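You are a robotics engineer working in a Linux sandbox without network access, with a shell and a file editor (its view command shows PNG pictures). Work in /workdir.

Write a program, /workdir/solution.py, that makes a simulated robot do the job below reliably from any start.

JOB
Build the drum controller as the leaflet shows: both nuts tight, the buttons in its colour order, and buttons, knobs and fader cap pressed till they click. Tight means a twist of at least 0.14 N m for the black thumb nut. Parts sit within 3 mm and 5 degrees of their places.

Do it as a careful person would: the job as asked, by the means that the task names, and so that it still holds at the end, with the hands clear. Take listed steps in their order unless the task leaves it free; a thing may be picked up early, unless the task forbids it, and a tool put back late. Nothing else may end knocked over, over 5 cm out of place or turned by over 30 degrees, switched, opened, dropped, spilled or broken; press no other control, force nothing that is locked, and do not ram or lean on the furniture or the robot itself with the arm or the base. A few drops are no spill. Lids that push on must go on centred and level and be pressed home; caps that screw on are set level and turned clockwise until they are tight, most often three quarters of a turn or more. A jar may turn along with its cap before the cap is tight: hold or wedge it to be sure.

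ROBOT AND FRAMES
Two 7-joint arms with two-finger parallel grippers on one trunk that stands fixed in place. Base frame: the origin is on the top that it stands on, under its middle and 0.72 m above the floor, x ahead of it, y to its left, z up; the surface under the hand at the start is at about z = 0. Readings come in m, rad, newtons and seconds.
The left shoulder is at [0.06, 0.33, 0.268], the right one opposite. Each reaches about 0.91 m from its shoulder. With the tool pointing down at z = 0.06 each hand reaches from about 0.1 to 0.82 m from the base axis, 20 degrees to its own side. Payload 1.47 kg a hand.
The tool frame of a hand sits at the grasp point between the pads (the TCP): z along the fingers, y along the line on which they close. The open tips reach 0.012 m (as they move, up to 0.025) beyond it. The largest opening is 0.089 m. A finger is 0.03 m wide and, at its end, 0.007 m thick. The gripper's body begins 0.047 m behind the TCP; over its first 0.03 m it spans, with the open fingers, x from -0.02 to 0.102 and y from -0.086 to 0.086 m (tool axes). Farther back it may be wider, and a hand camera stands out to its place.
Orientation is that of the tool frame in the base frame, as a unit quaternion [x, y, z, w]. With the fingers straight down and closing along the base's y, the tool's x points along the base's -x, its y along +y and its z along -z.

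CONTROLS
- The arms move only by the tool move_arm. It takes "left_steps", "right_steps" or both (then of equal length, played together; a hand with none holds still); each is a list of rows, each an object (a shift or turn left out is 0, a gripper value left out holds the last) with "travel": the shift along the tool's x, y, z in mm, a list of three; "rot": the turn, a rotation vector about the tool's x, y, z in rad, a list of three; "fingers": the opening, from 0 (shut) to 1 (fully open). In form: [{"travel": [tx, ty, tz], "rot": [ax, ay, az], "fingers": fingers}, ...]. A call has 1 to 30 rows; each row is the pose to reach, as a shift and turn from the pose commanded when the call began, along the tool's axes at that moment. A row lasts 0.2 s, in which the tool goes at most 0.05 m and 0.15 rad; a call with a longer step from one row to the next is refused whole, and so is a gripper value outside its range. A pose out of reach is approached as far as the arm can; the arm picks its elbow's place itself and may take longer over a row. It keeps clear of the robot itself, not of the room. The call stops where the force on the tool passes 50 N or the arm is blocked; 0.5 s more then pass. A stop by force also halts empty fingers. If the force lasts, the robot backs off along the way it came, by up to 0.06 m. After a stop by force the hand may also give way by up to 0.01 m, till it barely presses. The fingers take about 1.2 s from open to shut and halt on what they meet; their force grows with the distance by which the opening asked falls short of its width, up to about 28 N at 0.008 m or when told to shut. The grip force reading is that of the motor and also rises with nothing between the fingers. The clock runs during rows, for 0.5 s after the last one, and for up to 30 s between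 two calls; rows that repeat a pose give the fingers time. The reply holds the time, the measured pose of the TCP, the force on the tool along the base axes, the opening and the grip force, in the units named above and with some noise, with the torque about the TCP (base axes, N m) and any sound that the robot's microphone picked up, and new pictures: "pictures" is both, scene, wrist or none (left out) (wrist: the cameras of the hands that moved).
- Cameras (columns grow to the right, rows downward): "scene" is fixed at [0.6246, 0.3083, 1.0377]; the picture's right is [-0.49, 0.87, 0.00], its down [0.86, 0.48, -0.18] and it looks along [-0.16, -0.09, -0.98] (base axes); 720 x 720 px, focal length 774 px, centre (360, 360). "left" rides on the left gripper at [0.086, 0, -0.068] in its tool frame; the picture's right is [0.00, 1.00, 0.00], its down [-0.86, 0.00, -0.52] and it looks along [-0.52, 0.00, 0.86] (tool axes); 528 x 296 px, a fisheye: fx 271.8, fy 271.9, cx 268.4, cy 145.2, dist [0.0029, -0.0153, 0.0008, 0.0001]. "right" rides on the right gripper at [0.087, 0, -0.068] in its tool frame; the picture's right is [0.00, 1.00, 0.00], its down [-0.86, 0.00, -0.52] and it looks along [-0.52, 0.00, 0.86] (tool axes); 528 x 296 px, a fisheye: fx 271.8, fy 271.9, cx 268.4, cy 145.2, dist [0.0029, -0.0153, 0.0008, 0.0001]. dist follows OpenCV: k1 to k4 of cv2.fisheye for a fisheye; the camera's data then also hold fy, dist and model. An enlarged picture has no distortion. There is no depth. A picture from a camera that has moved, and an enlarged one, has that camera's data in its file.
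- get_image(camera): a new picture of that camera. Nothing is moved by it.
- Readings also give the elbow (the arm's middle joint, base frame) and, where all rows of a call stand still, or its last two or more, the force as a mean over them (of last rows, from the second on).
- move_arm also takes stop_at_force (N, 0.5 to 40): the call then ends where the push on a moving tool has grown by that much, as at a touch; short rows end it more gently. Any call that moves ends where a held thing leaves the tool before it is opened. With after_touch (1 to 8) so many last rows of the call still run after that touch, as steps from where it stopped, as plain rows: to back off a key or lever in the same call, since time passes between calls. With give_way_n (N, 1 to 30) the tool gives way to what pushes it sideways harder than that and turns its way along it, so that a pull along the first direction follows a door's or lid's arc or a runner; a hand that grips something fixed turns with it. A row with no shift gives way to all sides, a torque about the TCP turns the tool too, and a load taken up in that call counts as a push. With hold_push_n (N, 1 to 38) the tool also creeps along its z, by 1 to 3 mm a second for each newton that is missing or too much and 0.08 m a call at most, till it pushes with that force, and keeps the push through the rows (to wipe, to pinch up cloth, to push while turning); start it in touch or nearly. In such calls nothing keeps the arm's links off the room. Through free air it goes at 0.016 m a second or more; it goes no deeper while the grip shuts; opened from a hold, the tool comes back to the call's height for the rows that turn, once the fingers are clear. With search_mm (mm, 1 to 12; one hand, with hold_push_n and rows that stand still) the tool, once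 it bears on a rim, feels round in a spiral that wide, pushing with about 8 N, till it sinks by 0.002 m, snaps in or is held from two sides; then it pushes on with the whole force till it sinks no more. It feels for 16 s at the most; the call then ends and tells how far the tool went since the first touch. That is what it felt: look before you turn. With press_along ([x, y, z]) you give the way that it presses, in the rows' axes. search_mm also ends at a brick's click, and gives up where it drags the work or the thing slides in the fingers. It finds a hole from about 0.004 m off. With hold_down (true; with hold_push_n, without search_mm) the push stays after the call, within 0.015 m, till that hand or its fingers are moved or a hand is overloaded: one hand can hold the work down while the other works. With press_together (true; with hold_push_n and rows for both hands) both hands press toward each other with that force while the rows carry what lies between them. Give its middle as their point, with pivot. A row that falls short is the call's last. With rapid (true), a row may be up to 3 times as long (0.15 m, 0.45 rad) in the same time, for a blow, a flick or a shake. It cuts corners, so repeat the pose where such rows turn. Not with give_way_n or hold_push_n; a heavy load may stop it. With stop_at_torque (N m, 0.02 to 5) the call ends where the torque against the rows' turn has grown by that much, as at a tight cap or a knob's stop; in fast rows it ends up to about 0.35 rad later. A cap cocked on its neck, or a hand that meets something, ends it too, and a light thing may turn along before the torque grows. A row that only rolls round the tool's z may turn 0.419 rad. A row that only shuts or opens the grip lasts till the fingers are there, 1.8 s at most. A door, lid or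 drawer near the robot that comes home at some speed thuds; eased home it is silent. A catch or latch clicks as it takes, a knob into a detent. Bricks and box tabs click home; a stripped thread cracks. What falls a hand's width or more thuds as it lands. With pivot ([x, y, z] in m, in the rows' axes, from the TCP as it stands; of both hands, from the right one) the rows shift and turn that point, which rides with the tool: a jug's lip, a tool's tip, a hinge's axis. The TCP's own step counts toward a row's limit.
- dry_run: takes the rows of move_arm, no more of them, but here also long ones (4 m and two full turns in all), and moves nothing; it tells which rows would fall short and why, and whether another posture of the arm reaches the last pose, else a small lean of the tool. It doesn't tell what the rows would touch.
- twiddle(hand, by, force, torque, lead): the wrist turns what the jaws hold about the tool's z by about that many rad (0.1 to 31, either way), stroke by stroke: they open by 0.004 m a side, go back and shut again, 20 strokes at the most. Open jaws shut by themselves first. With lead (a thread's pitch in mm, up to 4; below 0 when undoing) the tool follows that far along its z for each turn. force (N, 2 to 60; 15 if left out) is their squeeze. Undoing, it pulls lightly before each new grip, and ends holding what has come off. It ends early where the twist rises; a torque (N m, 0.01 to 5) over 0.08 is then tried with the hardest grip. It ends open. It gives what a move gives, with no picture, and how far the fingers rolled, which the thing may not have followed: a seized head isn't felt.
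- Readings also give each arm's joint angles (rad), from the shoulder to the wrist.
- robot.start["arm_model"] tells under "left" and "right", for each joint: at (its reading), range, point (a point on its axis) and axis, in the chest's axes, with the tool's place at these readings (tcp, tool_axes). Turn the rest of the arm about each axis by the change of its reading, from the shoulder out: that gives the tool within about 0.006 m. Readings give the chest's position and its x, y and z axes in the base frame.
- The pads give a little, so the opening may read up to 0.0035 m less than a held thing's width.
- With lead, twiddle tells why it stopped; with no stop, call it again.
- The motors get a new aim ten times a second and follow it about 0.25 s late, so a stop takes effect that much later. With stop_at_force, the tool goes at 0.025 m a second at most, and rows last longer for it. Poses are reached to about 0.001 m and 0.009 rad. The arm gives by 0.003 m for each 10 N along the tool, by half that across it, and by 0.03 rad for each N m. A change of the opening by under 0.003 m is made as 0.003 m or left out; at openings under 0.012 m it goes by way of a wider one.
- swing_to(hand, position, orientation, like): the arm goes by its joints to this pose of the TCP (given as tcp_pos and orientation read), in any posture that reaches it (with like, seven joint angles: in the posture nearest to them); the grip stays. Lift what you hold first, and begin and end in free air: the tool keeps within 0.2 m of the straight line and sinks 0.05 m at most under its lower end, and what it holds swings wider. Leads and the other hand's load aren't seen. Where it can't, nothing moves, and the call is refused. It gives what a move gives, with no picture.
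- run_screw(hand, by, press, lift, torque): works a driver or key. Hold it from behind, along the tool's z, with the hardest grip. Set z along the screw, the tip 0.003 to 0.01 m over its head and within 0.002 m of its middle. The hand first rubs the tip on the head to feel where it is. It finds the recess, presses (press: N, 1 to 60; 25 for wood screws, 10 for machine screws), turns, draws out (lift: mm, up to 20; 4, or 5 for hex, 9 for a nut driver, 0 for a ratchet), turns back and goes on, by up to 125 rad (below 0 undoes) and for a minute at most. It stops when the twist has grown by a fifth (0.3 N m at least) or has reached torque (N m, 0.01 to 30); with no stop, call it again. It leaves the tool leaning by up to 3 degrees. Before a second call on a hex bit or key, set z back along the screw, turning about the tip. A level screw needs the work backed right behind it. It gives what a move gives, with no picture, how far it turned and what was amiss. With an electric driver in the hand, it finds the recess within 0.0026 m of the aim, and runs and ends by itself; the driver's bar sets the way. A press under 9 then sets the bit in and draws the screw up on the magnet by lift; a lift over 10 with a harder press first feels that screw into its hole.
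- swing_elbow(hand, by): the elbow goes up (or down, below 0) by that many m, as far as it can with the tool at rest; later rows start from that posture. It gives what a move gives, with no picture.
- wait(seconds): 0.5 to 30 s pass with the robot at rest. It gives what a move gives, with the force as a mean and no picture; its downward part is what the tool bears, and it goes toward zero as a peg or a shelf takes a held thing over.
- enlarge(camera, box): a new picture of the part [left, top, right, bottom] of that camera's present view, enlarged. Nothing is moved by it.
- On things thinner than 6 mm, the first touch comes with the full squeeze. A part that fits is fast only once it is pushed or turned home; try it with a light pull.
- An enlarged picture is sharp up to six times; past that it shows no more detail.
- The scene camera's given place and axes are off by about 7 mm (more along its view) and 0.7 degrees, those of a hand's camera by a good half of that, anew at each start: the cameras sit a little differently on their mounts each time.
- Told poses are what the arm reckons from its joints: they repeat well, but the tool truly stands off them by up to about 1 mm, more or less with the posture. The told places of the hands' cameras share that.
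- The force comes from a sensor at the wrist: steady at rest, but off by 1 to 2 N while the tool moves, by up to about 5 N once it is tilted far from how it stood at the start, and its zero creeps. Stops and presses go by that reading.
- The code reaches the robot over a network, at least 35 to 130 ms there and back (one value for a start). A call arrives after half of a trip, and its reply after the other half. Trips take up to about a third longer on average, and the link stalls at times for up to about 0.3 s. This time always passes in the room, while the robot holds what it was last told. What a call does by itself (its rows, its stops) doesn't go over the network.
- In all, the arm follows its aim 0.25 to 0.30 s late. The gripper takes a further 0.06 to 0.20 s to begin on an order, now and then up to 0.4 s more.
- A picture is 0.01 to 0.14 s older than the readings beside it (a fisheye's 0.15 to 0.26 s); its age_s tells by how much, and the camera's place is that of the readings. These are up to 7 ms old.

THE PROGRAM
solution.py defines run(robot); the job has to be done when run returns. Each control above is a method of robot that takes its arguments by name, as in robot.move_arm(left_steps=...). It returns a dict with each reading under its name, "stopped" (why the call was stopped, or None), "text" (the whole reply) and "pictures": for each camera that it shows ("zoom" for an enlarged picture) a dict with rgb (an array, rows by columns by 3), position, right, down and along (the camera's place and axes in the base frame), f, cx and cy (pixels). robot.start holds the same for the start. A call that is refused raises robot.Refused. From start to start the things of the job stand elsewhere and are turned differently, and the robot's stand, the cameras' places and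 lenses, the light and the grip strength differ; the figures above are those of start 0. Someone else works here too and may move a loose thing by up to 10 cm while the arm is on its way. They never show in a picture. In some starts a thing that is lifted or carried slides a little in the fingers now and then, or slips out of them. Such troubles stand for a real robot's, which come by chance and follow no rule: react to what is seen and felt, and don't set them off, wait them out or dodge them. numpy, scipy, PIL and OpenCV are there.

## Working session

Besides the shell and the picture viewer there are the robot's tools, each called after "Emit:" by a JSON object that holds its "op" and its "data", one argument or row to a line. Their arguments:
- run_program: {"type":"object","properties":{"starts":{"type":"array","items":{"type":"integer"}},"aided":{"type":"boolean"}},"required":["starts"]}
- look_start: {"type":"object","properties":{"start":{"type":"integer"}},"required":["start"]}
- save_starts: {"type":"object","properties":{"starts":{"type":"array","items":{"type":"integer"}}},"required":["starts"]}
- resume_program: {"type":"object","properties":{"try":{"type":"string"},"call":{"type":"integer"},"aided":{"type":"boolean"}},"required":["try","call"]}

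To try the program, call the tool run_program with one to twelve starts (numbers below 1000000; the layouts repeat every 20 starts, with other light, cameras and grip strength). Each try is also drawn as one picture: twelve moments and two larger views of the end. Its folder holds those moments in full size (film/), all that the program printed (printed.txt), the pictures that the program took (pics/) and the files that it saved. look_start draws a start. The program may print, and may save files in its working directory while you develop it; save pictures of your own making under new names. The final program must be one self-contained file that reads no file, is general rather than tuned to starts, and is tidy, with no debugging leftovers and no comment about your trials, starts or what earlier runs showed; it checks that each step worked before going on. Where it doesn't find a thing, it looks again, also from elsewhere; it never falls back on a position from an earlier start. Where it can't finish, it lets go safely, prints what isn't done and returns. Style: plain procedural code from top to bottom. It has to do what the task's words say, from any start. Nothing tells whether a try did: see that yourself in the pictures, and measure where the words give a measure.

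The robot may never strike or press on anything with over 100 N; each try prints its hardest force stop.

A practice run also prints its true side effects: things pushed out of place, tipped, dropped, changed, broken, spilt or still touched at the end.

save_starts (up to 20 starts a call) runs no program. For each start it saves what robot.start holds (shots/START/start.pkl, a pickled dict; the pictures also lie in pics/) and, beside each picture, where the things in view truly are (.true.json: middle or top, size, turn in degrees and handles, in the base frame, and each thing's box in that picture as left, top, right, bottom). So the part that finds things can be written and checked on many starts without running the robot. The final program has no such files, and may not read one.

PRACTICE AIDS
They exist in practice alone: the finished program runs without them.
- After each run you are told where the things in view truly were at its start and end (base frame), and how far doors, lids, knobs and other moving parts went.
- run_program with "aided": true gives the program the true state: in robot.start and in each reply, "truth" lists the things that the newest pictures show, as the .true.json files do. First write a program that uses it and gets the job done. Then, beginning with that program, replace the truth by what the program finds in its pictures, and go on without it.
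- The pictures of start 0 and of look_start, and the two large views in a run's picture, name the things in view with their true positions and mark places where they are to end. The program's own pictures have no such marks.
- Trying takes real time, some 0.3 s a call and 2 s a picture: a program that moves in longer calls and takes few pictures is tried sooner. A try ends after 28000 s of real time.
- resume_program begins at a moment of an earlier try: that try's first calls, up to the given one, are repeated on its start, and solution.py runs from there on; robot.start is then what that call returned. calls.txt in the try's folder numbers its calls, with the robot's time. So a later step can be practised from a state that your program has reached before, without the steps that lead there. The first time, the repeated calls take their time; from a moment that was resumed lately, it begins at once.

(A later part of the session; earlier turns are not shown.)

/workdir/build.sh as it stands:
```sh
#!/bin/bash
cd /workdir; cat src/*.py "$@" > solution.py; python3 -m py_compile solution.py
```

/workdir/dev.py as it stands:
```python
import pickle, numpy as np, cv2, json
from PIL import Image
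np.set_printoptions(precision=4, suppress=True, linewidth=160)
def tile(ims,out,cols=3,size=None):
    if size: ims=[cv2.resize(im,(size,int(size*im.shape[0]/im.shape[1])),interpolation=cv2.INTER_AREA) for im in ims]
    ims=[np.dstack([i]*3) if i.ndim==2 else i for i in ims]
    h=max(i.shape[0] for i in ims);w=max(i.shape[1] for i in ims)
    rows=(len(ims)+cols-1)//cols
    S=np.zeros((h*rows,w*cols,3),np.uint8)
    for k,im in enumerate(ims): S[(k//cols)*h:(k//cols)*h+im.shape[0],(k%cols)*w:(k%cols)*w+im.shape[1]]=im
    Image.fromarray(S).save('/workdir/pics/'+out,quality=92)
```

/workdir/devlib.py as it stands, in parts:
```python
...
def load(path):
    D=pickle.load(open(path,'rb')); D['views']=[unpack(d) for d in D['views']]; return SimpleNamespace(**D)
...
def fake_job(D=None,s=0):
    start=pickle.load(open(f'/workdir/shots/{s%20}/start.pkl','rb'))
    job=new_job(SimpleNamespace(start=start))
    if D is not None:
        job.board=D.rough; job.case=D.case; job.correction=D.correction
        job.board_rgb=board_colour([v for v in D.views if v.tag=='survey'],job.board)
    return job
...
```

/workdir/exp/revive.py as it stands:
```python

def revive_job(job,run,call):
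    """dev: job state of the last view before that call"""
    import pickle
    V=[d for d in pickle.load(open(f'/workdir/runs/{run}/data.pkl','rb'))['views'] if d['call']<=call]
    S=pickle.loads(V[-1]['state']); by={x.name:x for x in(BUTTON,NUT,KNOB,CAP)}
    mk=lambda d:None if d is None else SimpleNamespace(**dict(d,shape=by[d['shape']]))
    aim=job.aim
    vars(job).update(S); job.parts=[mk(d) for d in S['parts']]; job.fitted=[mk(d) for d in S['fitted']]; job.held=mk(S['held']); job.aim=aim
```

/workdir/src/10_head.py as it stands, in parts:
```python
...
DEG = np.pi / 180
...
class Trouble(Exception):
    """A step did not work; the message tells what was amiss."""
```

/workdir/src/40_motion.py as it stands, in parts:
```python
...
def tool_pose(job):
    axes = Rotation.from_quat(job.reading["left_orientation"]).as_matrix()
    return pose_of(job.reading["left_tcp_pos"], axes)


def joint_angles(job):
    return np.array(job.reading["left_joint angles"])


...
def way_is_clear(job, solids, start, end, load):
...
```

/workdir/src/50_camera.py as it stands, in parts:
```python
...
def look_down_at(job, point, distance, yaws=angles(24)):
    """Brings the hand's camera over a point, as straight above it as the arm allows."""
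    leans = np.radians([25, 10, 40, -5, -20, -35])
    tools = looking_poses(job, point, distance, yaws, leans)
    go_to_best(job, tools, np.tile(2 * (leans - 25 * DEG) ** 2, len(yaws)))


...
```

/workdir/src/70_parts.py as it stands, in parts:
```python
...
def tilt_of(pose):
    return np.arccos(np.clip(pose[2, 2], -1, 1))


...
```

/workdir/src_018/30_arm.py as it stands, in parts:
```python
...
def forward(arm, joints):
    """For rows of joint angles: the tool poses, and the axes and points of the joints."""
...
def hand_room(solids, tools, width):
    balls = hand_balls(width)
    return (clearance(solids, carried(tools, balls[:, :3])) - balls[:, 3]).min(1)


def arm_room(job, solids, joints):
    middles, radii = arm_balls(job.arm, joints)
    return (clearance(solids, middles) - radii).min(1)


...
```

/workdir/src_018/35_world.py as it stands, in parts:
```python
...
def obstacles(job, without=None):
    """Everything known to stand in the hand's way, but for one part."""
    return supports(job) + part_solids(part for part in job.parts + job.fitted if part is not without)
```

Emit:
{"op": "resume_program", "data": {
  "try": "019_start52",
  "call": 247
}}

```text
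start 52: the program ran to its end; ended at 559 s after 29 calls; force stops 0; side effects: pad nut0 is still touched; picture: runs/020_start52/film.png
truly, at the start (base frame, m): controller case middle [0.489, 0.209, 0.035], turned -175.0 degrees; face plate middle [0.75, 0.23, 0.038], turned -175.0 degrees; black thumb nut middle [0.203, 0.319, 0.016], turned 10.0 degrees; black thumb nut middle [0.2, 0.208, 0.016], turned -139.0 degrees; red drum button middle [0.544, 0.418, 0.014], turned -13.0 degrees; red drum button middle [0.724, 0.43, 0.014], turned -130.0 degrees; yellow drum button middle [0.214, 0.14, 0.024], turned 68.0 degrees; white drum button middle [0.588, 0.351, 0.024], turned -175.0 degrees; blue drum button middle [0.291, 0.267, 0.024], turned -96.0 degrees; green drum button middle [0.241, 0.359, 0.024], turned -91.0 degrees; green drum button middle [0.353, 0.361, 0.024], turned -63.0 degrees; white drum button middle [0.29, 0.362, 0.024], turned 29.0 degrees; orange encoder knob middle [0.219, 0.263, 0.018], turned -54.0 degrees; orange encoder knob middle [0.342, 0.158, 0.018], turned -139.0 degrees; fader cap middle [0.299, 0.139, 0.017], turned -175.0 degrees; leaflet middle [0.537, -0.065, 0.133], turned 175.0 degrees
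truly, at the end (base frame, m): controller case middle [0.489, 0.209, 0.035], turned -176.0 degrees; face plate middle [0.488, 0.209, 0.06], turned -176.0 degrees; black thumb nut middle [0.43, 0.299, 0.134], turned -57.0 degrees; black thumb nut middle [0.591, 0.169, 0.055], turned -69.0 degrees; red drum button middle [0.544, 0.418, 0.014], turned -13.0 degrees; red drum button middle [0.724, 0.43, 0.014], turned -130.0 degrees; yellow drum button middle [0.214, 0.14, 0.024], turned 68.0 degrees; white drum button middle [0.588, 0.351, 0.024], turned -175.0 degrees; blue drum button middle [0.29, 0.267, 0.024], turned -96.0 degrees; green drum button middle [0.241, 0.359, 0.024], turned -91.0 degrees; green drum button middle [0.353, 0.361, 0.024], turned -63.0 degrees; white drum button middle [0.29, 0.362, 0.024], turned 29.0 degrees; orange encoder knob middle [0.219, 0.263, 0.018], turned -54.0 degrees; orange encoder knob middle [0.342, 0.158, 0.018], turned -139.0 degrees; fader cap middle [0.299, 0.139, 0.017], turned -175.0 degrees; blue work board middle [0.532, 0.238, 0.012], turned -175.0 degrees
'right_tcp_pos', 'right_orientation', 'right_wrist_force', 'right_moment', 'right_width', 'right_finger_force', 'right_joint angles', 'right_elbow', "left joints allow a turn about the tool's z of", 'chest position', 'chest axes', 'pictures', 'arm_model']
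joints [ 1.061 -0.431 -0.677  2.676  2.065 -0.419  0.663] 
 [[-0.671  0.507  0.541  0.418]
 [ 0.553  0.828 -0.089  0.301]
 [-0.493  0.239 -0.836  0.153]
 [ 0.     0.     0.     1.   ]] 
elbow [0.047, 0.42, 0.551] right [0.5876, -0.437, 0.4206] [0.1958, -0.3639, 0.5311]
limits [[-3.054 -2.025 -3.054 -0.052 -3.054 -1.658 -3.054]
 [ 3.054  2.059  3.054  3.159  3.054  3.107  3.054]]
same ok [0. 0. 0. 0. 0. 0. 0.]None
0 0.2 ok [-0.022  0.016  0.021 -0.004  0.014  0.011 -0.005]None
   back ok [ 0.032 -0.012 -0.026  0.001 -0.021 -0.014  0.012]None
0 -0.2 ok [-0.011  0.007  0.009 -0.004  0.012  0.005 -0.01 ]None
   back ok [-0.01   0.01   0.012 -0.002  0.008  0.005 -0.01 ]None
1 0.2 ok [ 0.002  0.001 -0.002  0.    -0.004  0.     0.009]None
   back ok [-0.012  0.01   0.01  -0.006  0.019  0.005 -0.019]None
1 -0.2 ok [-0.007  0.004  0.    -0.006  0.019  0.007 -0.021]None
   back ok [ 0.005  0.002 -0.004 -0.002 -0.004 -0.002  0.002]None
2 0.2 ok [ 0.002  0.    -0.003 -0.004  0.01  -0.002 -0.014]None
   back ok [-0.016  0.007  0.01  -0.004  0.021  0.007 -0.021]None
2 -0.2 ok [-0.009  0.01  -0.001 -0.011  0.035  0.009 -0.042]None
   back ok [-0.01   0.002  0.01   0.003 -0.004  0.007  0.007]None
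3 0.2 ok [-0.021  0.01   0.021 -0.003  0.019  0.009 -0.019]None
   back ok [-0.019  0.007  0.017 -0.004  0.017  0.007 -0.014]None
3 -0.2 ok [-0.005  0.005  0.    -0.008  0.019  0.002 -0.017]None
   back ok [-0.03   0.012  0.023 -0.004  0.028  0.014 -0.029]None
4 0.2 ok [-0.005  0.003  0.003  0.     0.002  0.002 -0.002]None
   back ok [-0.023  0.014  0.017 -0.009  0.033  0.011 -0.038]None
4 -0.2 ok [-0.056  0.023  0.049 -0.007  0.041  0.028 -0.033]None
   back ok [-0.014  0.002  0.017  0.005 -0.006  0.005  0.012]None
5 0.2 ok [-0.003 -0.002  0.007  0.005 -0.016  0.001  0.018]None
   back ok [-0.012  0.     0.01   0.001  0.001  0.005 -0.005]None
5 -0.2 ok [-0.042  0.017  0.036 -0.007  0.028  0.017 -0.024]None
   back ok [-0.012  0.009  0.01  -0.006  0.019  0.004 -0.021]None
6 0.2 ok [-0.012  0.009  0.01  -0.004  0.015  0.005 -0.02 ]None
   back ok [ 0.033 -0.009 -0.023  0.005 -0.032 -0.017  0.03 ]None
6 -0.2 ok [-0.002  0.005 -0.002 -0.007  0.019  0.002 -0.02 ]None
   back ok [-0.005  0.009  0.    -0.014  0.036  0.004 -0.042]None
```

```bash
cd /workdir && cat > exp/p1.py <<'E'

def run(robot):
    import pickle
    np.set_printoptions(precision=2,suppress=True,linewidth=200)
    job=SimpleNamespace(robot=robot,reading=robot.start,sounds=''); job.aim=tool_pose(job)
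    revive_job(job,'019_start52',245)
    j0=joint_angles(job); T0=tool_pose(job)
    print('joints',j0)
    def sw(j,T=None,like=True):
        T=forward(job.arm,j[None])[0][0] if T is None else T
        try:
            R=robot.swing_to(hand='left',position=T[:3,3].tolist(),orientation=Rotation.from_matrix(T[:3,:3]).as_quat().tolist(),**({'like':j.tolist()} if like else {}))
            job.reading=R; return 'ok '+str(joint_angles(job)-j)+str(R['stopped'])
        except robot.Refused as e: return 'NO '+str(e)
    tried=[]
    global swing
    def swing(job,joints,goal):
        tried.append((joints,goal)); raise Trouble('x')
    with suppress(Trouble): look_down_at(job,job.plate[:3,3],0.3)
    for j,T in tried[:3]:
        print('goal',j,T[:3,3],'lean',180-tilt_of(T)/DEG)
        for share in (1,0.8,0.6,0.4,0.2):
            jj=j0+share*(j-j0); TT=forward(job.arm,jj[None])[0][0]
            r=sw(jj); print('  ',share,jj,TT[:3,3],'lean %.0f'%(180-tilt_of(TT)/DEG),r)
            if r.startswith('ok'):
                r=sw(j); print('      on',r)
                if r.startswith('ok'): print('      back',sw(jj))
                print('      back',sw(j0,T0)); break
E
./build.sh exp/revive.py exp/p1.py
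```

```text
(no output)
```

Emit:
{"op": "resume_program", "data": {
  "try": "019_start52",
  "call": 247
}}

```text
start 52: the program ran to its end; ended at 538 s after 18 calls; force stops 0; side effects: pad nut0 is still touched; picture: runs/021_start52/film.png
truly, at the start (base frame, m): controller case middle [0.489, 0.209, 0.035], turned -175.0 degrees; face plate middle [0.75, 0.23, 0.038], turned -175.0 degrees; black thumb nut middle [0.203, 0.319, 0.016], turned 10.0 degrees; black thumb nut middle [0.2, 0.208, 0.016], turned -139.0 degrees; red drum button middle [0.544, 0.418, 0.014], turned -13.0 degrees; red drum button middle [0.724, 0.43, 0.014], turned -130.0 degrees; yellow drum button middle [0.214, 0.14, 0.024], turned 68.0 degrees; white drum button middle [0.588, 0.351, 0.024], turned -175.0 degrees; blue drum button middle [0.291, 0.267, 0.024], turned -96.0 degrees; green drum button middle [0.241, 0.359, 0.024], turned -91.0 degrees; green drum button middle [0.353, 0.361, 0.024], turned -63.0 degrees; white drum button middle [0.29, 0.362, 0.024], turned 29.0 degrees; orange encoder knob middle [0.219, 0.263, 0.018], turned -54.0 degrees; orange encoder knob middle [0.342, 0.158, 0.018], turned -139.0 degrees; fader cap middle [0.299, 0.139, 0.017], turned -175.0 degrees; leaflet middle [0.537, -0.065, 0.133], turned 175.0 degrees
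truly, at the end (base frame, m): controller case middle [0.489, 0.209, 0.035], turned -176.0 degrees; face plate middle [0.488, 0.209, 0.06], turned -176.0 degrees; black thumb nut middle [0.43, 0.3, 0.134], turned -57.0 degrees; black thumb nut middle [0.591, 0.169, 0.055], turned -69.0 degrees; red drum button middle [0.544, 0.418, 0.014], turned -13.0 degrees; red drum button middle [0.724, 0.43, 0.014], turned -130.0 degrees; white drum button middle [0.588, 0.351, 0.024], turned -175.0 degrees; blue drum button middle [0.29, 0.267, 0.024], turned -96.0 degrees; green drum button middle [0.241, 0.359, 0.024], turned -91.0 degrees; green drum button middle [0.353, 0.361, 0.024], turned -63.0 degrees; white drum button middle [0.29, 0.362, 0.024], turned 29.0 degrees; orange encoder knob middle [0.342, 0.158, 0.018], turned -139.0 degrees; fader cap middle [0.299, 0.139, 0.017], turned -175.0 degrees; blue work board middle [0.532, 0.238, 0.012], turned -175.0 degrees; leaflet middle [0.537, -0.065, 0.133], turned 175.0 degrees; creased tea towel middle [0.847, -0.578, 0.16], its own corners [[1.06, -0.416, 0.16], [0.641, -0.453, 0.16], [0.644, -0.726, 0.162], [1.063, -0.689, 0.16]], 100% lying open
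joints [ 1.06 -0.43 -0.68  2.68  2.06 -0.42  0.66]
goal [ 0.67 -0.5  -0.34  2.66  1.03  0.1   0.34] [0.5  0.21 0.28] lean 53.20614074616617
   1 [ 0.67 -0.5  -0.34  2.66  1.03  0.1   0.34] [0.5  0.21 0.28] lean 53 NO it found no way there; nothing moved
   0.8 [ 0.75 -0.48 -0.41  2.67  1.23 -0.01  0.41] [0.51 0.23 0.27] lean 54 NO it found no way there; nothing moved
   0.6 [ 0.83 -0.47 -0.47  2.67  1.44 -0.11  0.47] [0.5  0.25 0.25] lean 52 NO it found no way there; nothing moved
   0.4 [ 0.9  -0.46 -0.54  2.67  1.65 -0.21  0.54] [0.48 0.27 0.22] lean 48 ok [ 0.04 -0.01 -0.04 -0.01  0.04 -0.02 -0.05]None
      on NO it found no way there; nothing moved
      back ok [-0.01  0.    0.01  0.    0.01  0.01 -0.01]None
goal [ 0.66 -0.49 -0.37  2.65  1.12  0.11  0.11] [0.51 0.22 0.28] lean 53.575304233448065
   1 [ 0.66 -0.49 -0.37  2.65  1.12  0.11  0.11] [0.51 0.22 0.28] lean 54 NO it found no way there; nothing moved
   0.8 [ 0.74 -0.47 -0.43  2.66  1.31  0.01  0.22] [0.51 0.24 0.26] lean 54 NO it found no way there; nothing moved
   0.6 [ 0.82 -0.46 -0.49  2.66  1.5  -0.1   0.33] [0.5  0.26 0.24] lean 51 NO it found no way there; nothing moved
   0.4 [ 0.9  -0.45 -0.55  2.67  1.69 -0.21  0.44] [0.48 0.28 0.21] lean 47 ok [ 0.   -0.   -0.    0.01 -0.03 -0.    0.03]None
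      on NO it found no way there; nothing moved
      back ok [-0.01  0.01  0.   -0.01  0.03  0.01 -0.04]None
goal [ 0.68 -0.48 -0.31  2.65  0.94  0.12  0.58] [0.5  0.18 0.29] lean 52.44743689175134
   1 [ 0.68 -0.48 -0.31  2.65  0.94  0.12  0.58] [0.5  0.18 0.29] lean 52 NO it found no way there; nothing moved
   0.8 [ 0.76 -0.47 -0.38  2.65  1.16  0.01  0.59] [0.51 0.21 0.28] lean 54 NO it found no way there; nothing moved
   0.6 [ 0.83 -0.46 -0.46  2.66  1.39 -0.1   0.61] [0.5  0.24 0.25] lean 52 NO it found no way there; nothing moved
   0.4 [ 0.91 -0.45 -0.53  2.67  1.61 -0.2   0.63] [0.49 0.26 0.22] lean 48 ok [-0.01  0.01  0.01 -0.01  0.03  0.01 -0.03]None
      on NO it found no way there; nothing moved
      back ok [-0.01  0.    0.01  0.   -0.01  0.    0.01]None
```

```bash
cd /workdir && cat > exp/s1.py <<'E'
from devlib import *
np.set_printoptions(precision=4,suppress=True,linewidth=200)
job=fake_job(None,12)
def sv(j,w):
    j=np.array(j)[None]; T,axes,pts=forward(job.arm,j)
    J=np.concatenate([np.cross(axes,T[:,None,:3,3]-pts),w*axes],2)[0]
    s=np.linalg.svd(J,compute_uv=False); return s[-1],np.prod(s)/w**3
for r,j in [('NO',[ 0.67,-0.5,-0.34,2.66,1.03,0.1,0.34]),('NO',[0.75,-0.48,-0.41,2.67,1.23,-0.01,0.41]),('NO',[0.83,-0.47,-0.47,2.67,1.44,-0.11,0.47]),('NO',[0.68,-0.48,-0.31,2.65,0.94,0.12,0.58]),('ok',[0.9,-0.46,-0.54,2.67,1.65,-0.21,0.54]),('ok',[0.91,-0.45,-0.53,2.67,1.61,-0.2,0.63]),('ok',[1.06,-0.43,-0.68,2.68,2.06,-0.42,0.66]),('ok',[1.06,-0.43,-0.68,2.68,2.06,-0.22,0.66]),('typ',[0,0.2,0,1.9,0,0.9,0]),('typ',[0,0.,0,2.7,0,0.3,0]),('typ',[0,0.,0,2.7,0,0.15,0]),('typ',[0,0.5,0,2.5,0,0.0,0]),('far',[0,1.2,0,0.55,0,1.3,0])]:
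    print(r,j,np.array([sv(j,w) for w in (0.1,0.25,1)]).ravel())
print(job.arm.point, job.arm.axis)
E
python3 exp/s1.py 2>&1 | tail -40 || true; PYTHONPATH=$PYTHONPATH:/workdir python3 exp/s1.py | tail -30
```

```text
NO [0.67, -0.5, -0.34, 2.66, 1.03, 0.1, 0.34] [0.0167 0.0117 0.0364 0.0117 0.0626 0.0117]
NO [0.75, -0.48, -0.41, 2.67, 1.23, -0.01, 0.41] [0.01   0.0068 0.0218 0.0068 0.0375 0.0068]
NO [0.83, -0.47, -0.47, 2.67, 1.44, -0.11, 0.47] [0.0038 0.0025 0.0084 0.0025 0.0148 0.0025]
NO [0.68, -0.48, -0.31, 2.65, 0.94, 0.12, 0.58] [0.0182 0.013  0.04   0.013  0.0696 0.013 ]
ok [0.9, -0.46, -0.54, 2.67, 1.65, -0.21, 0.54] [0.0023 0.0015 0.0052 0.0015 0.0096 0.0015]
ok [0.91, -0.45, -0.53, 2.67, 1.61, -0.2, 0.63] [0.0015 0.0009 0.0032 0.0009 0.0059 0.0009]
ok [1.06, -0.43, -0.68, 2.68, 2.06, -0.42, 0.66] [0.0148 0.0078 0.0342 0.0078 0.0713 0.0078]
ok [1.06, -0.43, -0.68, 2.68, 2.06, -0.22, 0.66] [0.0101 0.0055 0.0232 0.0055 0.0484 0.0055]
typ [0, 0.2, 0, 1.9, 0, 0.9, 0] [0.0476 0.0606 0.1037 0.0606 0.1695 0.0606]
typ [0, 0.0, 0, 2.7, 0, 0.3, 0] [0.0211 0.0123 0.0519 0.0123 0.162  0.0123]
typ [0, 0.0, 0, 2.7, 0, 0.15, 0] [0.013  0.008  0.0318 0.008  0.0962 0.008 ]
typ [0, 0.5, 0, 2.5, 0, 0.0, 0] [0.0252 0.0209 0.0616 0.0209 0.1771 0.0209]
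far [0, 1.2, 0, 0.55, 0, 1.3, 0] [0.0072 0.0157 0.0138 0.0157 0.0191 0.0157]
[[0.0599 0.3299 0.2679]
 [0.0599 0.3299 0.2679]
 [0.0018 0.2229 0.5344]
 [0.0408 0.2516 0.5545]
 [0.311  0.4741 0.5834]
 [0.311  0.4741 0.5834]
 [0.3678 0.5244 0.4863]] [[ 0.      0.     -1.    ]
 [-0.8786  0.4775  0.    ]
 [ 0.1985  0.3652 -0.9095]
 [-0.6374  0.753   0.1633]
 [-0.7413 -0.6571  0.1367]
 [-0.6633  0.7484  0.0004]
 [ 0.0012  0.0005  1.    ]]
NO [0.67, -0.5, -0.34, 2.66, 1.03, 0.1, 0.34] [0.0167 0.0117 0.0364 0.0117 0.0626 0.0117]
NO [0.75, -0.48, -0.41, 2.67, 1.23, -0.01, 0.41] [0.01   0.0068 0.0218 0.0068 0.0375 0.0068]
NO [0.83, -0.47, -0.47, 2.67, 1.44, -0.11, 0.47] [0.0038 0.0025 0.0084 0.0025 0.0148 0.0025]
NO [0.68, -0.48, -0.31, 2.65, 0.94, 0.12, 0.58] [0.0182 0.013  0.04   0.013  0.0696 0.013 ]
ok [0.9, -0.46, -0.54, 2.67, 1.65, -0.21, 0.54] [0.0023 0.0015 0.0052 0.0015 0.0096 0.0015]
ok [0.91, -0.45, -0.53, 2.67, 1.61, -0.2, 0.63] [0.0015 0.0009 0.0032 0.0009 0.0059 0.0009]
ok [1.06, -0.43, -0.68, 2.68, 2.06, -0.42, 0.66] [0.0148 0.0078 0.0342 0.0078 0.0713 0.0078]
ok [1.06, -0.43, -0.68, 2.68, 2.06, -0.22, 0.66] [0.0101 0.0055 0.0232 0.0055 0.0484 0.0055]
typ [0, 0.2, 0, 1.9, 0, 0.9, 0] [0.0476 0.0606 0.1037 0.0606 0.1695 0.0606]
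typ [0, 0.0, 0, 2.7, 0, 0.3, 0] [0.0211 0.0123 0.0519 0.0123 0.162  0.0123]
typ [0, 0.0, 0, 2.7, 0, 0.15, 0] [0.013  0.008  0.0318 0.008  0.0962 0.008 ]
typ [0, 0.5, 0, 2.5, 0, 0.0, 0] [0.0252 0.0209 0.0616 0.0209 0.1771 0.0209]
far [0, 1.2, 0, 0.55, 0, 1.3, 0] [0.0072 0.0157 0.0138 0.0157 0.0191 0.0157]
[[0.0599 0.3299 0.2679]
 [0.0599 0.3299 0.2679]
 [0.0018 0.2229 0.5344]
 [0.0408 0.2516 0.5545]
 [0.311  0.4741 0.5834]
 [0.311  0.4741 0.5834]
 [0.3678 0.5244 0.4863]] [[ 0.      0.     -1.    ]
 [-0.8786  0.4775  0.    ]
 [ 0.1985  0.3652 -0.9095]
 [-0.6374  0.753   0.1633]
 [-0.7413 -0.6571  0.1367]
 [-0.6633  0.7484  0.0004]
 [ 0.0012  0.0005  1.    ]]
```

```bash
cd /workdir && cat > exp/p1.py <<'E'

def run(robot):
    import pickle
    np.set_printoptions(precision=2,suppress=True,linewidth=200)
    job=SimpleNamespace(robot=robot,reading=robot.start,sounds=''); job.aim=tool_pose(job)
    revive_job(job,'019_start52',245)
    def sw(j,T=None,like=True):
        T=forward(job.arm,j[None])[0][0] if T is None else T
        try:
            R=robot.swing_to(hand='left',position=T[:3,3].tolist(),orientation=Rotation.from_matrix(T[:3,:3]).as_quat().tolist(),**({'like':j.tolist()} if like else {}))
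            job.reading=R; return 'ok '+str(R['stopped'])
        except robot.Refused as e: return 'NO '+str(e)
    rng=np.random.default_rng(0); solids=obstacles(job); out=[]
    lo=np.array([-1.5,-0.9,-1.2,1.2,-2.9,-1.0,-2.8]); hi=np.array([1.5,0.7,1.2,3.0,2.9,1.4,2.8])
    while len(out)<260:
        now=joint_angles(job)
        j=np.clip(now+rng.uniform(-1,1,7)*[0.6,0.4,0.6,0.6,1.2,0.8,2],lo,hi)
        if rng.random()<0.3: j[5]=rng.uniform(-0.3,0.3)
        T=forward(job.arm,j[None])[0][0]
        if T[2,3]<0.12 or T[2,3]>0.4 or T[1,3]<0.12 or T[1,3]>0.5 or T[0,3]<0.18 or tilt_of(T)<110*DEG or not way_is_clear(job,solids,now,j,np.zeros((1,3))) or min(hand_room(solids,T[None],0.02)[0],arm_room(job,solids,j[None])[0])<0.03: continue
        r=sw(j); out.append((now,j,r,joint_angles(job),job.reading['time_s']))
    pickle.dump(out,open('sw.pkl','wb')); print(Counter(o[2] for o in out))
E
./build.sh exp/revive.py exp/p1.py
```

```text
(no output)
```

Emit:
{"op": "resume_program", "data": {
  "try": "019_start52",
  "call": 247
}}

```text
start 52: the program ran to its end; ended at 1017 s after 260 calls; force stops 0; side effects: pad nut0 on the floor; picture: runs/022_start52/film.png
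truly, at the start (base frame, m): controller case middle [0.489, 0.209, 0.035], turned -175.0 degrees; face plate middle [0.75, 0.23, 0.038], turned -175.0 degrees; black thumb nut middle [0.203, 0.319, 0.016], turned 10.0 degrees; black thumb nut middle [0.2, 0.208, 0.016], turned -139.0 degrees; red drum button middle [0.544, 0.418, 0.014], turned -13.0 degrees; red drum button middle [0.724, 0.43, 0.014], turned -130.0 degrees; yellow drum button middle [0.214, 0.14, 0.024], turned 68.0 degrees; white drum button middle [0.588, 0.351, 0.024], turned -175.0 degrees; blue drum button middle [0.291, 0.267, 0.024], turned -96.0 degrees; green drum button middle [0.241, 0.359, 0.024], turned -91.0 degrees; green drum button middle [0.353, 0.361, 0.024], turned -63.0 degrees; white drum button middle [0.29, 0.362, 0.024], turned 29.0 degrees; orange encoder knob middle [0.219, 0.263, 0.018], turned -54.0 degrees; orange encoder knob middle [0.342, 0.158, 0.018], turned -139.0 degrees; fader cap middle [0.299, 0.139, 0.017], turned -175.0 degrees; leaflet middle [0.537, -0.065, 0.133], turned 175.0 degrees
truly, at the end (base frame, m): controller case middle [0.489, 0.209, 0.035], turned -176.0 degrees; face plate middle [0.488, 0.209, 0.06], turned -176.0 degrees; black thumb nut middle [0.745, 2.584, -0.709], turned -47.0 degrees; black thumb nut middle [0.591, 0.169, 0.055], turned -69.0 degrees; red drum button middle [0.544, 0.418, 0.014], turned -13.0 degrees; red drum button middle [0.724, 0.43, 0.014], turned -130.0 degrees; white drum button middle [0.588, 0.351, 0.024], turned -175.0 degrees; blue drum button middle [0.29, 0.267, 0.024], turned -96.0 degrees; green drum button middle [0.241, 0.359, 0.024], turned -91.0 degrees; green drum button middle [0.353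, 0.361, 0.024], turned -63.0 degrees; white drum button middle [0.29, 0.362, 0.024], turned 29.0 degrees; orange encoder knob middle [0.219, 0.263, 0.018], turned -54.0 degrees; orange encoder knob middle [0.342, 0.158, 0.018], turned -139.0 degrees; fader cap middle [0.299, 0.139, 0.017], turned -175.0 degrees; blue work board middle [0.532, 0.238, 0.012], turned -175.0 degrees; creased tea towel middle [0.847, -0.578, 0.16], its own corners [[1.06, -0.416, 0.16], [0.641, -0.453, 0.16], [0.644, -0.726, 0.162], [1.063, -0.689, 0.16]], 100% lying open
Counter({'ok None': 236, 'NO it found no way there; nothing moved': 23, 'ok stopped (left hand): the held thing left the tool; the commanded pose is now the measured one': 1})
```

```bash
cd /workdir; cat > exp/s2.py <<'E'
from devlib import *
np.set_printoptions(precision=2,suppress=True,linewidth=200)
job=fake_job(None,12)
O=pickle.load(open(sorted(glob.glob('runs/*/sw.pkl'))[-1],'rb'))
rows=[]
for now,j,r,end,t in O:
    T=forward(job.arm,j[None])[0][0]
    rows.append((abs(j[5]),r[:2],j,now,180-tilt_of(T)/DEG,T[:3,3],np.abs(end-j).max()))
print(' '.join('%.2f%s'%(a[0],'*' if a[1]=='NO' else '') for a in sorted(rows,key=lambda a:a[0])[:110]))
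for a in rows:
    if a[1]=='NO' and a[0]>0.16 or a[1]=='ok' and a[6]>0.2: print(a[1],a[2],a[3],'%.0f'%a[4],a[5],'%.2f'%a[6])
E
python3 exp/s2.py | head -50
```

```text
0.00 0.00 0.01 0.01 0.01 0.01 0.01 0.02 0.02 0.03 0.03 0.03 0.03 0.04 0.04 0.04 0.05 0.05 0.05* 0.06 0.06 0.06 0.06 0.07 0.07 0.07 0.07 0.07 0.07 0.08 0.08 0.08 0.08 0.08 0.09 0.09 0.09 0.10 0.10 0.11 0.11 0.11 0.11 0.11 0.11 0.12 0.12 0.12 0.12 0.13 0.13 0.13 0.13 0.13 0.13 0.13 0.14 0.14* 0.14* 0.14 0.14 0.14 0.15 0.16 0.16 0.16 0.16 0.16 0.16 0.16 0.16* 0.17 0.17 0.17 0.18 0.18 0.19 0.19 0.19 0.19 0.20 0.20* 0.20 0.20 0.21 0.21 0.21 0.21 0.21 0.21 0.21* 0.22 0.22 0.22 0.23* 0.23 0.23 0.23 0.23 0.24 0.24 0.24 0.25 0.25 0.25 0.25 0.25 0.26* 0.26 0.26
NO [ 1.16 -0.22 -1.2   2.44  2.88 -0.93  2.01] [ 1.09 -0.28 -1.2   2.41  2.83 -0.27  0.08] 7 [0.28 0.37 0.14] 1.93
NO [ 1.17  0.1  -0.86  1.92  2.9  -0.35  0.9 ] [ 1.22  0.09 -1.2   2.41  2.88  0.14 -0.34] 48 [0.59 0.2  0.27] 1.23
NO [ 1.5   0.04 -1.1   1.96  2.9  -0.21 -1.57] [ 1.22  0.09 -1.2   2.41  2.88  0.14 -0.34] 55 [0.59 0.14 0.29] 1.24
NO [ 1.05 -0.05 -0.67  2.05  2.9  -0.62 -1.68] [ 1.22  0.09 -1.2   2.41  2.88  0.14 -0.34] 30 [0.49 0.21 0.24] 1.35
NO [ 1.24  0.03 -1.2   2.04  2.9  -0.4   1.07] [ 1.22  0.09 -1.2   2.41  2.88  0.14 -0.34] 40 [0.56 0.35 0.24] 1.41
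NO [ 1.5   0.23 -0.84  2.2   2.82 -0.59 -0.84] [ 1.51  0.2  -1.25  2.21  2.88 -0.2   0.54] 23 [0.41 0.16 0.13] 1.38
NO [ 1.5   0.02 -1.2   2.33  2.6  -0.67 -0.21] [ 1.29 -0.03 -1.15  2.19  2.38 -0.41  0.58] 23 [0.41 0.34 0.15] 0.79
NO [ 1.43  0.06 -1.2   2.26  2.9   0.23  1.95] [ 1.29 -0.03 -1.15  2.19  2.38 -0.41  0.58] 62 [0.6  0.21 0.21] 1.37
NO [ 1.5  -0.22 -1.2   2.16  1.62  0.34  2.17] [ 1.29 -0.03 -1.15  2.19  2.38 -0.41  0.58] 68 [0.62 0.15 0.34] 1.59
NO [ 1.41  0.15 -1.2   1.92  2.9  -0.31  2.18] [ 1.29 -0.03 -1.15  2.19  2.38 -0.41  0.58] 51 [0.61 0.25 0.28] 1.60
NO [ 1.18 -0.18 -1.2   2.37  1.82  0.16 -0.34] [ 1.29 -0.03 -1.15  2.19  2.38 -0.41  0.58] 54 [0.58 0.36 0.21] 0.92
ok [ 1.5  -0.1  -1.2   2.32  2.78 -0.16 -1.08] [ 1.29 -0.03 -1.15  2.19  2.38 -0.41  0.58] 41 [0.51 0.22 0.16] 0.22
NO [ 1.43 -0.23 -1.2   2.56  1.95 -0.62  1.22] [ 1.4  -0.2  -1.2   2.25  2.87 -0.22 -0.01] 30 [0.43 0.41 0.14] 1.23
NO [ 1.5  -0.46 -0.77  2.71  1.85 -1.   -0.84] [ 1.4  -0.2  -1.2   2.25  2.87 -0.22 -0.01] 39 [0.39 0.32 0.2 ] 1.02
NO [ 1.5  -0.02 -1.    1.91  2.9  -1.   -1.16] [ 1.44  0.34 -0.72  2.07  2.24 -0.5  -2.72] 18 [0.43 0.2  0.27] 1.56
NO [ 1.14  0.18 -1.2   1.78  2.85 -0.32 -2.8 ] [ 1.19  0.13 -0.88  2.1   1.71  0.35 -2.81] 58 [0.64 0.39 0.35] 1.14
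NO [ 0.89 -0.5  -1.2   2.69 -1.88 -0.48 -0.95] [ 0.8  -0.38 -0.89  2.42 -1.11  0.07 -1.48] 59 [0.43 0.22 0.25] 0.77
NO [ 0.4  -0.09 -0.35  2.36 -1.99 -0.26 -2.8 ] [ 0.56 -0.4  -0.79  2.5  -1.01 -0.01 -1.8 ] 46 [0.52 0.18 0.22] 1.00
NO [ 1.14 -0.36 -1.2   2.69 -1.98 -0.64 -2.19] [ 0.56 -0.4  -0.79  2.5  -1.01 -0.01 -1.8 ] 55 [0.35 0.12 0.22] 0.97
NO [ 0.42 -0.01 -0.65  2.47 -0.28 -0.38  1.26] [ 0.86 -0.25 -1.02  2.9  -1.3  -0.36 -0.39] 60 [0.63 0.42 0.29] 1.65
NO [-0.57 -0.44  0.73  2.71 -1.68 -0.2   1.52] [-0.33 -0.39  0.23  2.84 -1.61  0.34  0.85] 42 [0.44 0.19 0.16] 0.68
ok [-0.56 -0.73  0.52  2.73 -0.08 -0.04  2.8 ] [-0.62 -0.73  0.61  2.77 -1.08  0.1   0.95] 65 [0.52 0.35 0.39] 1.85
ok [-0.49 -0.54  0.2   2.71 -0.15 -0.11  1.78] [-0.39 -0.5   0.79  2.76 -0.18  0.   -0.03] 62 [0.52 0.45 0.36] 0.20
ok [-0.74  0.27  0.63  1.56 -2.9  -0.21  0.96] [-0.92  0.61  0.59  1.21 -2.82 -1.   -0.43] 67 [0.72 0.4  0.38] 0.26
ok [-1.02  0.7   1.2   2.02 -2.61 -0.22  2.8 ] [-1.13  0.7   0.87  1.95 -2.    0.18  2.8 ] 55 [0.58 0.15 0.19] 0.23
ok [-0.65  0.7   0.92  1.7  -2.9  -0.16  1.48] [-0.9   0.65  0.74  2.   -1.83 -0.7   1.94] 56 [0.68 0.16 0.19] 0.24
ok [-0.97 -0.39  1.2   1.79 -2.9  -0.78  2.8 ] [-1.54 -0.34  1.2   1.76 -2.79 -0.73  2.71] 42 [0.49 0.14 0.36] 0.26
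ok [-0.88 -0.42  0.77  2.87 -0.44 -0.21  2.8 ] [-0.84 -0.41  0.54  2.68  0.02 -0.1   2.73] 45 [0.49 0.37 0.18] 0.34
ok [-1.5  -0.05  1.2   2.18 -2.16 -1.    1.06] [-1.21  0.1   1.06  2.31 -2.12 -0.65  2.8 ] 44 [0.46 0.24 0.27] 0.21
ok [-0.82 -0.08  0.69  2.39  2.89 -0.25  1.79] [-0.43 -0.13  0.16  2.19  2.86  0.02  2.84] 33 [0.46 0.42 0.14] 0.21
ok [-0.54  0.01  0.52  2.42  1.84 -0.03  2.76] [-0.72  0.17  0.79  2.02  1.97  0.13  2.81] 41 [0.54 0.42 0.15] 0.20
```

```bash
cd /workdir && cat >> exp/s2.py <<'E'
print('-----')
def sv(j,w=0.25):
    j=np.array(j)[None]; T,axes,pts=forward(job.arm,j)
    J=np.concatenate([np.cross(axes,T[:,None,:3,3]-pts),w*axes],2)[0]
    return np.linalg.svd(J,compute_uv=False)[-1]
S=np.array([(sv(j),r[:2]=='NO') for now,j,r,end,t in O])
for a,b in ((0,.01),(.01,.02),(.02,.03),(.03,.04),(.04,.05),(.05,.07),(.07,1)):
    m=(S[:,0]>=a)&(S[:,0]<b); print(a,b,m.sum(),S[m,1].sum())
print('NO idx',np.flatnonzero(S[:,1]))
for i,(now,j,r,end,t) in enumerate(O):
    if 'left the' in r: print(i,now,j,end,t,O[i-1][4],forward(job.arm,end[None])[0][0][:3,3])
print('durations',np.percentile(np.diff([o[4] for o in O]),[10,50,90,99,100]))
E
python3 exp/s2.py | sed -n '/-----/,$p'
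```

```text
-----
0 0.01 8 3.0
0.01 0.02 28 3.0
0.02 0.03 30 4.0
0.03 0.04 42 7.0
0.04 0.05 49 4.0
0.05 0.07 54 1.0
0.07 1 49 1.0
NO idx [ 2  4  5  6  7  8 11 15 16 17 18 19 22 23 24 40 43 44 69 71 72 78 84]
87 [-0.62 -0.73  0.61  2.77 -1.08  0.1   0.95] [-0.56 -0.73  0.52  2.73 -0.08 -0.04  2.8 ] [-0.63 -0.74  0.61  2.77 -1.08  0.1   0.95] 667.3 666.6 [0.49 0.34 0.28]
durations [1.2  1.9  2.8  3.18 4.5 ]
```

```bash
cd /workdir && cat > exp/s3.py <<'E'
from devlib import *
np.set_printoptions(precision=2,suppress=True,linewidth=200)
job=fake_job(None,12)
O=pickle.load(open(sorted(glob.glob('runs/*/sw.pkl'))[-1],'rb'))[:87]
def sv(j,w=0.25):
    j=np.array(j)[None]; T,axes,pts=forward(job.arm,j)
    J=np.concatenate([np.cross(axes,T[:,None,:3,3]-pts),w*axes],2)[0]
    return np.linalg.svd(J,compute_uv=False)[-1]
F=[]
for now,j,r,end,t in O:
    J=now+np.linspace(0,1,21)[:,None]*(j-now); T,ax,pts=forward(job.arm,J)
    g=T[:,2,:3]; a0=np.degrees(np.arccos(np.clip(g@g[0],-1,1))); a1=np.degrees(np.arccos(np.clip(g@g[-1],-1,1)))
    lean=np.degrees(np.arccos(-T[:,2,2]))
    F.append([r[:2]=='NO',a0[-1],(a0+a1).max()-a0[-1],lean.max()-max(lean[0],lean[-1]),sv(j)*100,min(T[0,2,3],T[-1,2,3])-T[:,2,3].min(),*T[-1,:3,3],*T[0,:3,3],*pts[-1,3],np.abs(j-now).max()])
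F=np.array(F)
print('NO dg excess leanexc sv sink xyz xyz0 elbow maxdj')
print(F[F[:,0]==1]); print(F[F[:,0]==0][:45])
E
python3 exp/s3.py
```

```text
NO dg excess leanexc sv sink xyz xyz0 elbow maxdj
[[ 1.   33.79 15.12  0.    3.87  0.01  0.28  0.37  0.14  0.46  0.38  0.14  0.09  0.39  0.56  1.93]
 [ 1.   48.36  1.05  0.    1.88  0.    0.59  0.2   0.27  0.54  0.35  0.13  0.12  0.29  0.56  1.23]
 [ 1.   53.22  1.11  0.    0.61  0.    0.59  0.14  0.29  0.54  0.35  0.13  0.11  0.3   0.56  1.24]
 [ 1.   49.58  2.04  0.    4.09  0.    0.49  0.21  0.24  0.54  0.35  0.13  0.1   0.32  0.56  1.35]
 [ 1.   72.5   4.39  0.    3.96  0.    0.49  0.26  0.14  0.54  0.35  0.13  0.1   0.39  0.56  1.69]
 [ 1.   52.59  1.91  0.    1.25  0.    0.56  0.35  0.24  0.54  0.35  0.13  0.12  0.32  0.56  1.41]
 [ 1.   54.05  5.18  0.    4.96  0.    0.41  0.16  0.13  0.53  0.26  0.16  0.11  0.23  0.55  1.38]
 [ 1.   37.55  0.96  0.    2.36  0.    0.41  0.34  0.15  0.54  0.38  0.22  0.11  0.31  0.56  0.79]
 [ 1.   85.94  5.32  0.    3.11  0.01  0.6   0.21  0.21  0.54  0.38  0.22  0.11  0.3   0.56  1.37]
 [ 1.   70.09  3.69  0.    5.13  0.    0.62  0.15  0.34  0.54  0.38  0.22  0.11  0.38  0.56  1.59]
 [ 1.   77.93  7.37  0.    2.28  0.    0.61  0.25  0.28  0.54  0.38  0.22  0.12  0.28  0.55  1.6 ]
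 [ 1.   38.51  1.02  0.    3.64  0.    0.58  0.36  0.21  0.54  0.38  0.22  0.09  0.38  0.56  0.92]
 [ 1.   74.26  2.88  0.    3.33  0.    0.65  0.13  0.31  0.53  0.25  0.2   0.12  0.28  0.55  1.26]
 [ 1.   21.74  5.25  0.    3.76  0.    0.43  0.41  0.14  0.53  0.25  0.2   0.1   0.38  0.56  1.23]
 [ 1.   81.82  4.58  0.    8.25  0.05  0.39  0.32  0.2   0.53  0.25  0.2   0.09  0.43  0.55  1.02]
 [ 1.   59.35 18.05  0.    4.52  0.    0.43  0.2   0.27  0.53  0.13  0.19  0.11  0.31  0.56  1.56]
 [ 1.   58.22  4.89  5.59  2.98  0.    0.57  0.27  0.26  0.64  0.13  0.28  0.09  0.38  0.56  1.14]
 [ 1.   38.34  4.03  6.82  2.59  0.    0.64  0.39  0.35  0.64  0.13  0.28  0.13  0.29  0.55  1.14]
 [ 1.   22.83  0.43  0.    3.91  0.    0.43  0.22  0.25  0.59  0.32  0.33  0.02  0.46  0.53  0.77]
 [ 1.   82.54 10.23  1.1   0.87  0.    0.52  0.18  0.22  0.57  0.37  0.32  0.09  0.34  0.56  1.  ]
 [ 1.   26.35  0.92  2.2   4.32  0.    0.35  0.12  0.22  0.57  0.37  0.32  0.07  0.43  0.55  0.97]
 [ 1.   79.91  5.53  0.    1.98  0.    0.63  0.42  0.29  0.41  0.2   0.14  0.11  0.34  0.56  1.65]
 [ 1.   34.62  0.84  0.    0.63  0.    0.44  0.19  0.16  0.43  0.39  0.14  0.    0.25  0.55  0.68]]
[[ 0.   37.3   0.96  0.    4.52  0.    0.63  0.42  0.29  0.42  0.3   0.15  0.09  0.35  0.56  0.68]
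 [ 0.   36.96  0.04  0.    3.8   0.    0.46  0.38  0.14  0.63  0.42  0.29  0.07  0.41  0.56  0.53]
 [ 0.   32.61  0.29  0.    2.52  0.    0.54  0.35  0.13  0.46  0.38  0.14  0.12  0.31  0.56  0.45]
 [ 0.   15.98  0.04  0.    1.12  0.    0.54  0.27  0.23  0.54  0.35  0.13  0.11  0.33  0.56  0.53]
 [ 0.    9.38  0.01  0.    2.72  0.    0.53  0.26  0.16  0.54  0.27  0.23  0.11  0.26  0.55  0.78]
 [ 0.   22.35  0.18  0.    5.82  0.    0.57  0.21  0.14  0.53  0.26  0.16  0.12  0.22  0.54  0.45]
 [ 0.   15.69  4.88  0.    2.26  0.01  0.49  0.36  0.17  0.57  0.21  0.14  0.11  0.28  0.56  1.09]
 [ 0.    2.94  0.6   0.    1.15  0.    0.54  0.38  0.22  0.49  0.36  0.17  0.11  0.33  0.56  0.58]
 [ 0.   33.69  0.12  0.    1.48  0.    0.51  0.22  0.16  0.54  0.38  0.22  0.11  0.34  0.56  1.66]
 [ 0.   47.95  1.53  0.    2.92  0.    0.53  0.26  0.2   0.51  0.22  0.16  0.1   0.38  0.56  0.83]
 [ 0.   42.    0.3   0.    1.18  0.    0.62  0.32  0.34  0.53  0.25  0.2   0.09  0.35  0.56  0.61]
 [ 0.   19.68  0.03  0.    4.35  0.    0.62  0.36  0.33  0.62  0.32  0.34  0.16  0.27  0.54  0.5 ]
 [ 0.    2.31 10.32  0.    7.47  0.    0.47  0.43  0.23  0.62  0.36  0.33  0.17  0.2   0.51  0.94]
 [ 0.   48.29  0.    0.    3.53  0.    0.64  0.19  0.27  0.47  0.43  0.23  0.12  0.24  0.55  0.97]
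 [ 0.   53.43  0.73  0.    1.66  0.    0.64  0.16  0.37  0.64  0.19  0.27  0.11  0.28  0.56  1.67]
 [ 0.   19.07  0.05  0.    2.81  0.    0.68  0.16  0.39  0.64  0.16  0.37  0.12  0.19  0.52  0.59]
 [ 0.   71.14  0.22  0.    8.08  0.    0.62  0.48  0.15  0.68  0.15  0.39  0.21  0.18  0.48  1.87]
 [ 0.   67.35  0.59  0.    6.36  0.    0.77  0.29  0.18  0.62  0.48  0.15  0.24  0.2   0.47  1.08]
 [ 0.   65.28  0.69  0.    7.93  0.    0.68  0.43  0.13  0.77  0.29  0.18  0.23  0.2   0.47  1.3 ]
 [ 0.   45.83  0.04  0.    4.77  0.    0.7   0.48  0.2   0.68  0.43  0.12  0.22  0.3   0.52  0.51]
 [ 0.   26.76  0.06  0.    4.58  0.    0.77  0.27  0.28  0.7   0.48  0.2   0.24  0.24  0.48  0.52]
 [ 0.   15.55  0.    0.    4.84  0.    0.75  0.22  0.18  0.77  0.27  0.28  0.25  0.23  0.47  0.48]
 [ 0.   40.4   0.64  0.    4.24  0.    0.59  0.35  0.15  0.75  0.22  0.18  0.19  0.25  0.53  0.64]
 [ 0.   19.16  0.73  1.36  6.05  0.    0.52  0.13  0.37  0.59  0.34  0.15  0.13  0.25  0.55  0.76]
 [ 0.   27.42  0.84  0.17  4.11  0.    0.53  0.13  0.19  0.52  0.13  0.36  0.11  0.19  0.53  0.56]
 [ 0.   23.77  0.52  0.    1.6   0.    0.68  0.47  0.39  0.53  0.13  0.19  0.16  0.26  0.54  0.44]
 [ 0.   16.79  0.65  0.    5.34  0.    0.64  0.13  0.28  0.68  0.47  0.39  0.12  0.28  0.55  0.54]
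 [ 0.   11.69  0.02  0.    4.9   0.    0.61  0.21  0.33  0.64  0.13  0.28  0.11  0.34  0.56  0.61]
 [ 0.   15.44  3.42  3.19  3.74  0.    0.7   0.35  0.26  0.61  0.21  0.33  0.18  0.27  0.53  1.03]
 [ 0.   19.7   2.04  0.    6.98  0.    0.53  0.4   0.14  0.7   0.34  0.26  0.1   0.35  0.56  1.05]
 [ 0.   31.26  1.31  0.    4.85  0.01  0.35  0.47  0.13  0.53  0.4   0.14  0.13  0.34  0.56  1.07]
 [ 0.   33.31  0.78  0.    9.15  0.    0.6   0.13  0.23  0.35  0.47  0.13  0.2   0.25  0.52  0.87]
 [ 0.    7.47  2.41  0.25  7.25  0.    0.6   0.41  0.21  0.6   0.13  0.23  0.13  0.33  0.56  0.64]
 [ 0.   71.38  0.12  0.    0.95  0.02  0.58  0.46  0.19  0.6   0.41  0.21  0.11  0.34  0.56  1.17]
 [ 0.   62.88  0.8   0.    5.19  0.    0.61  0.35  0.29  0.58  0.46  0.19  0.07  0.42  0.55  0.96]
 [ 0.   28.77  0.67  0.    6.85  0.    0.47  0.25  0.22  0.61  0.35  0.29 -0.02  0.43  0.54  1.19]
 [ 0.   45.87  0.44  0.    7.04  0.    0.51  0.39  0.33  0.47  0.25  0.22 -0.06  0.46  0.51  0.73]
 [ 0.   32.27  0.11  0.    8.03  0.    0.45  0.22  0.32  0.51  0.39  0.33 -0.07  0.47  0.49  0.81]
 [ 0.   45.9   0.    0.   10.32  0.    0.33  0.27  0.16  0.45  0.22  0.32 -0.05  0.52  0.47  0.79]
 [ 0.   35.05  2.22  0.   11.77  0.    0.29  0.27  0.17  0.33  0.27  0.16  0.02  0.5   0.51  0.42]
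 [ 0.   45.91  0.06  0.   11.78  0.    0.47  0.17  0.35  0.29  0.27  0.17  0.08  0.42  0.55  0.58]
 [ 0.   53.44  0.17  0.    6.81  0.01  0.52  0.39  0.37  0.47  0.17  0.35  0.07  0.44  0.54  0.75]
 [ 0.   49.8   0.12  0.    6.6   0.    0.37  0.23  0.23  0.52  0.39  0.37  0.06  0.42  0.55  0.74]
 [ 0.   34.04  0.07  0.    7.24  0.    0.52  0.43  0.36  0.37  0.23  0.23  0.03  0.46  0.53  1.76]
 [ 0.   20.32  0.08  0.   10.22  0.    0.37  0.19  0.24  0.52  0.43  0.36  0.07  0.53  0.49  0.91]]
```

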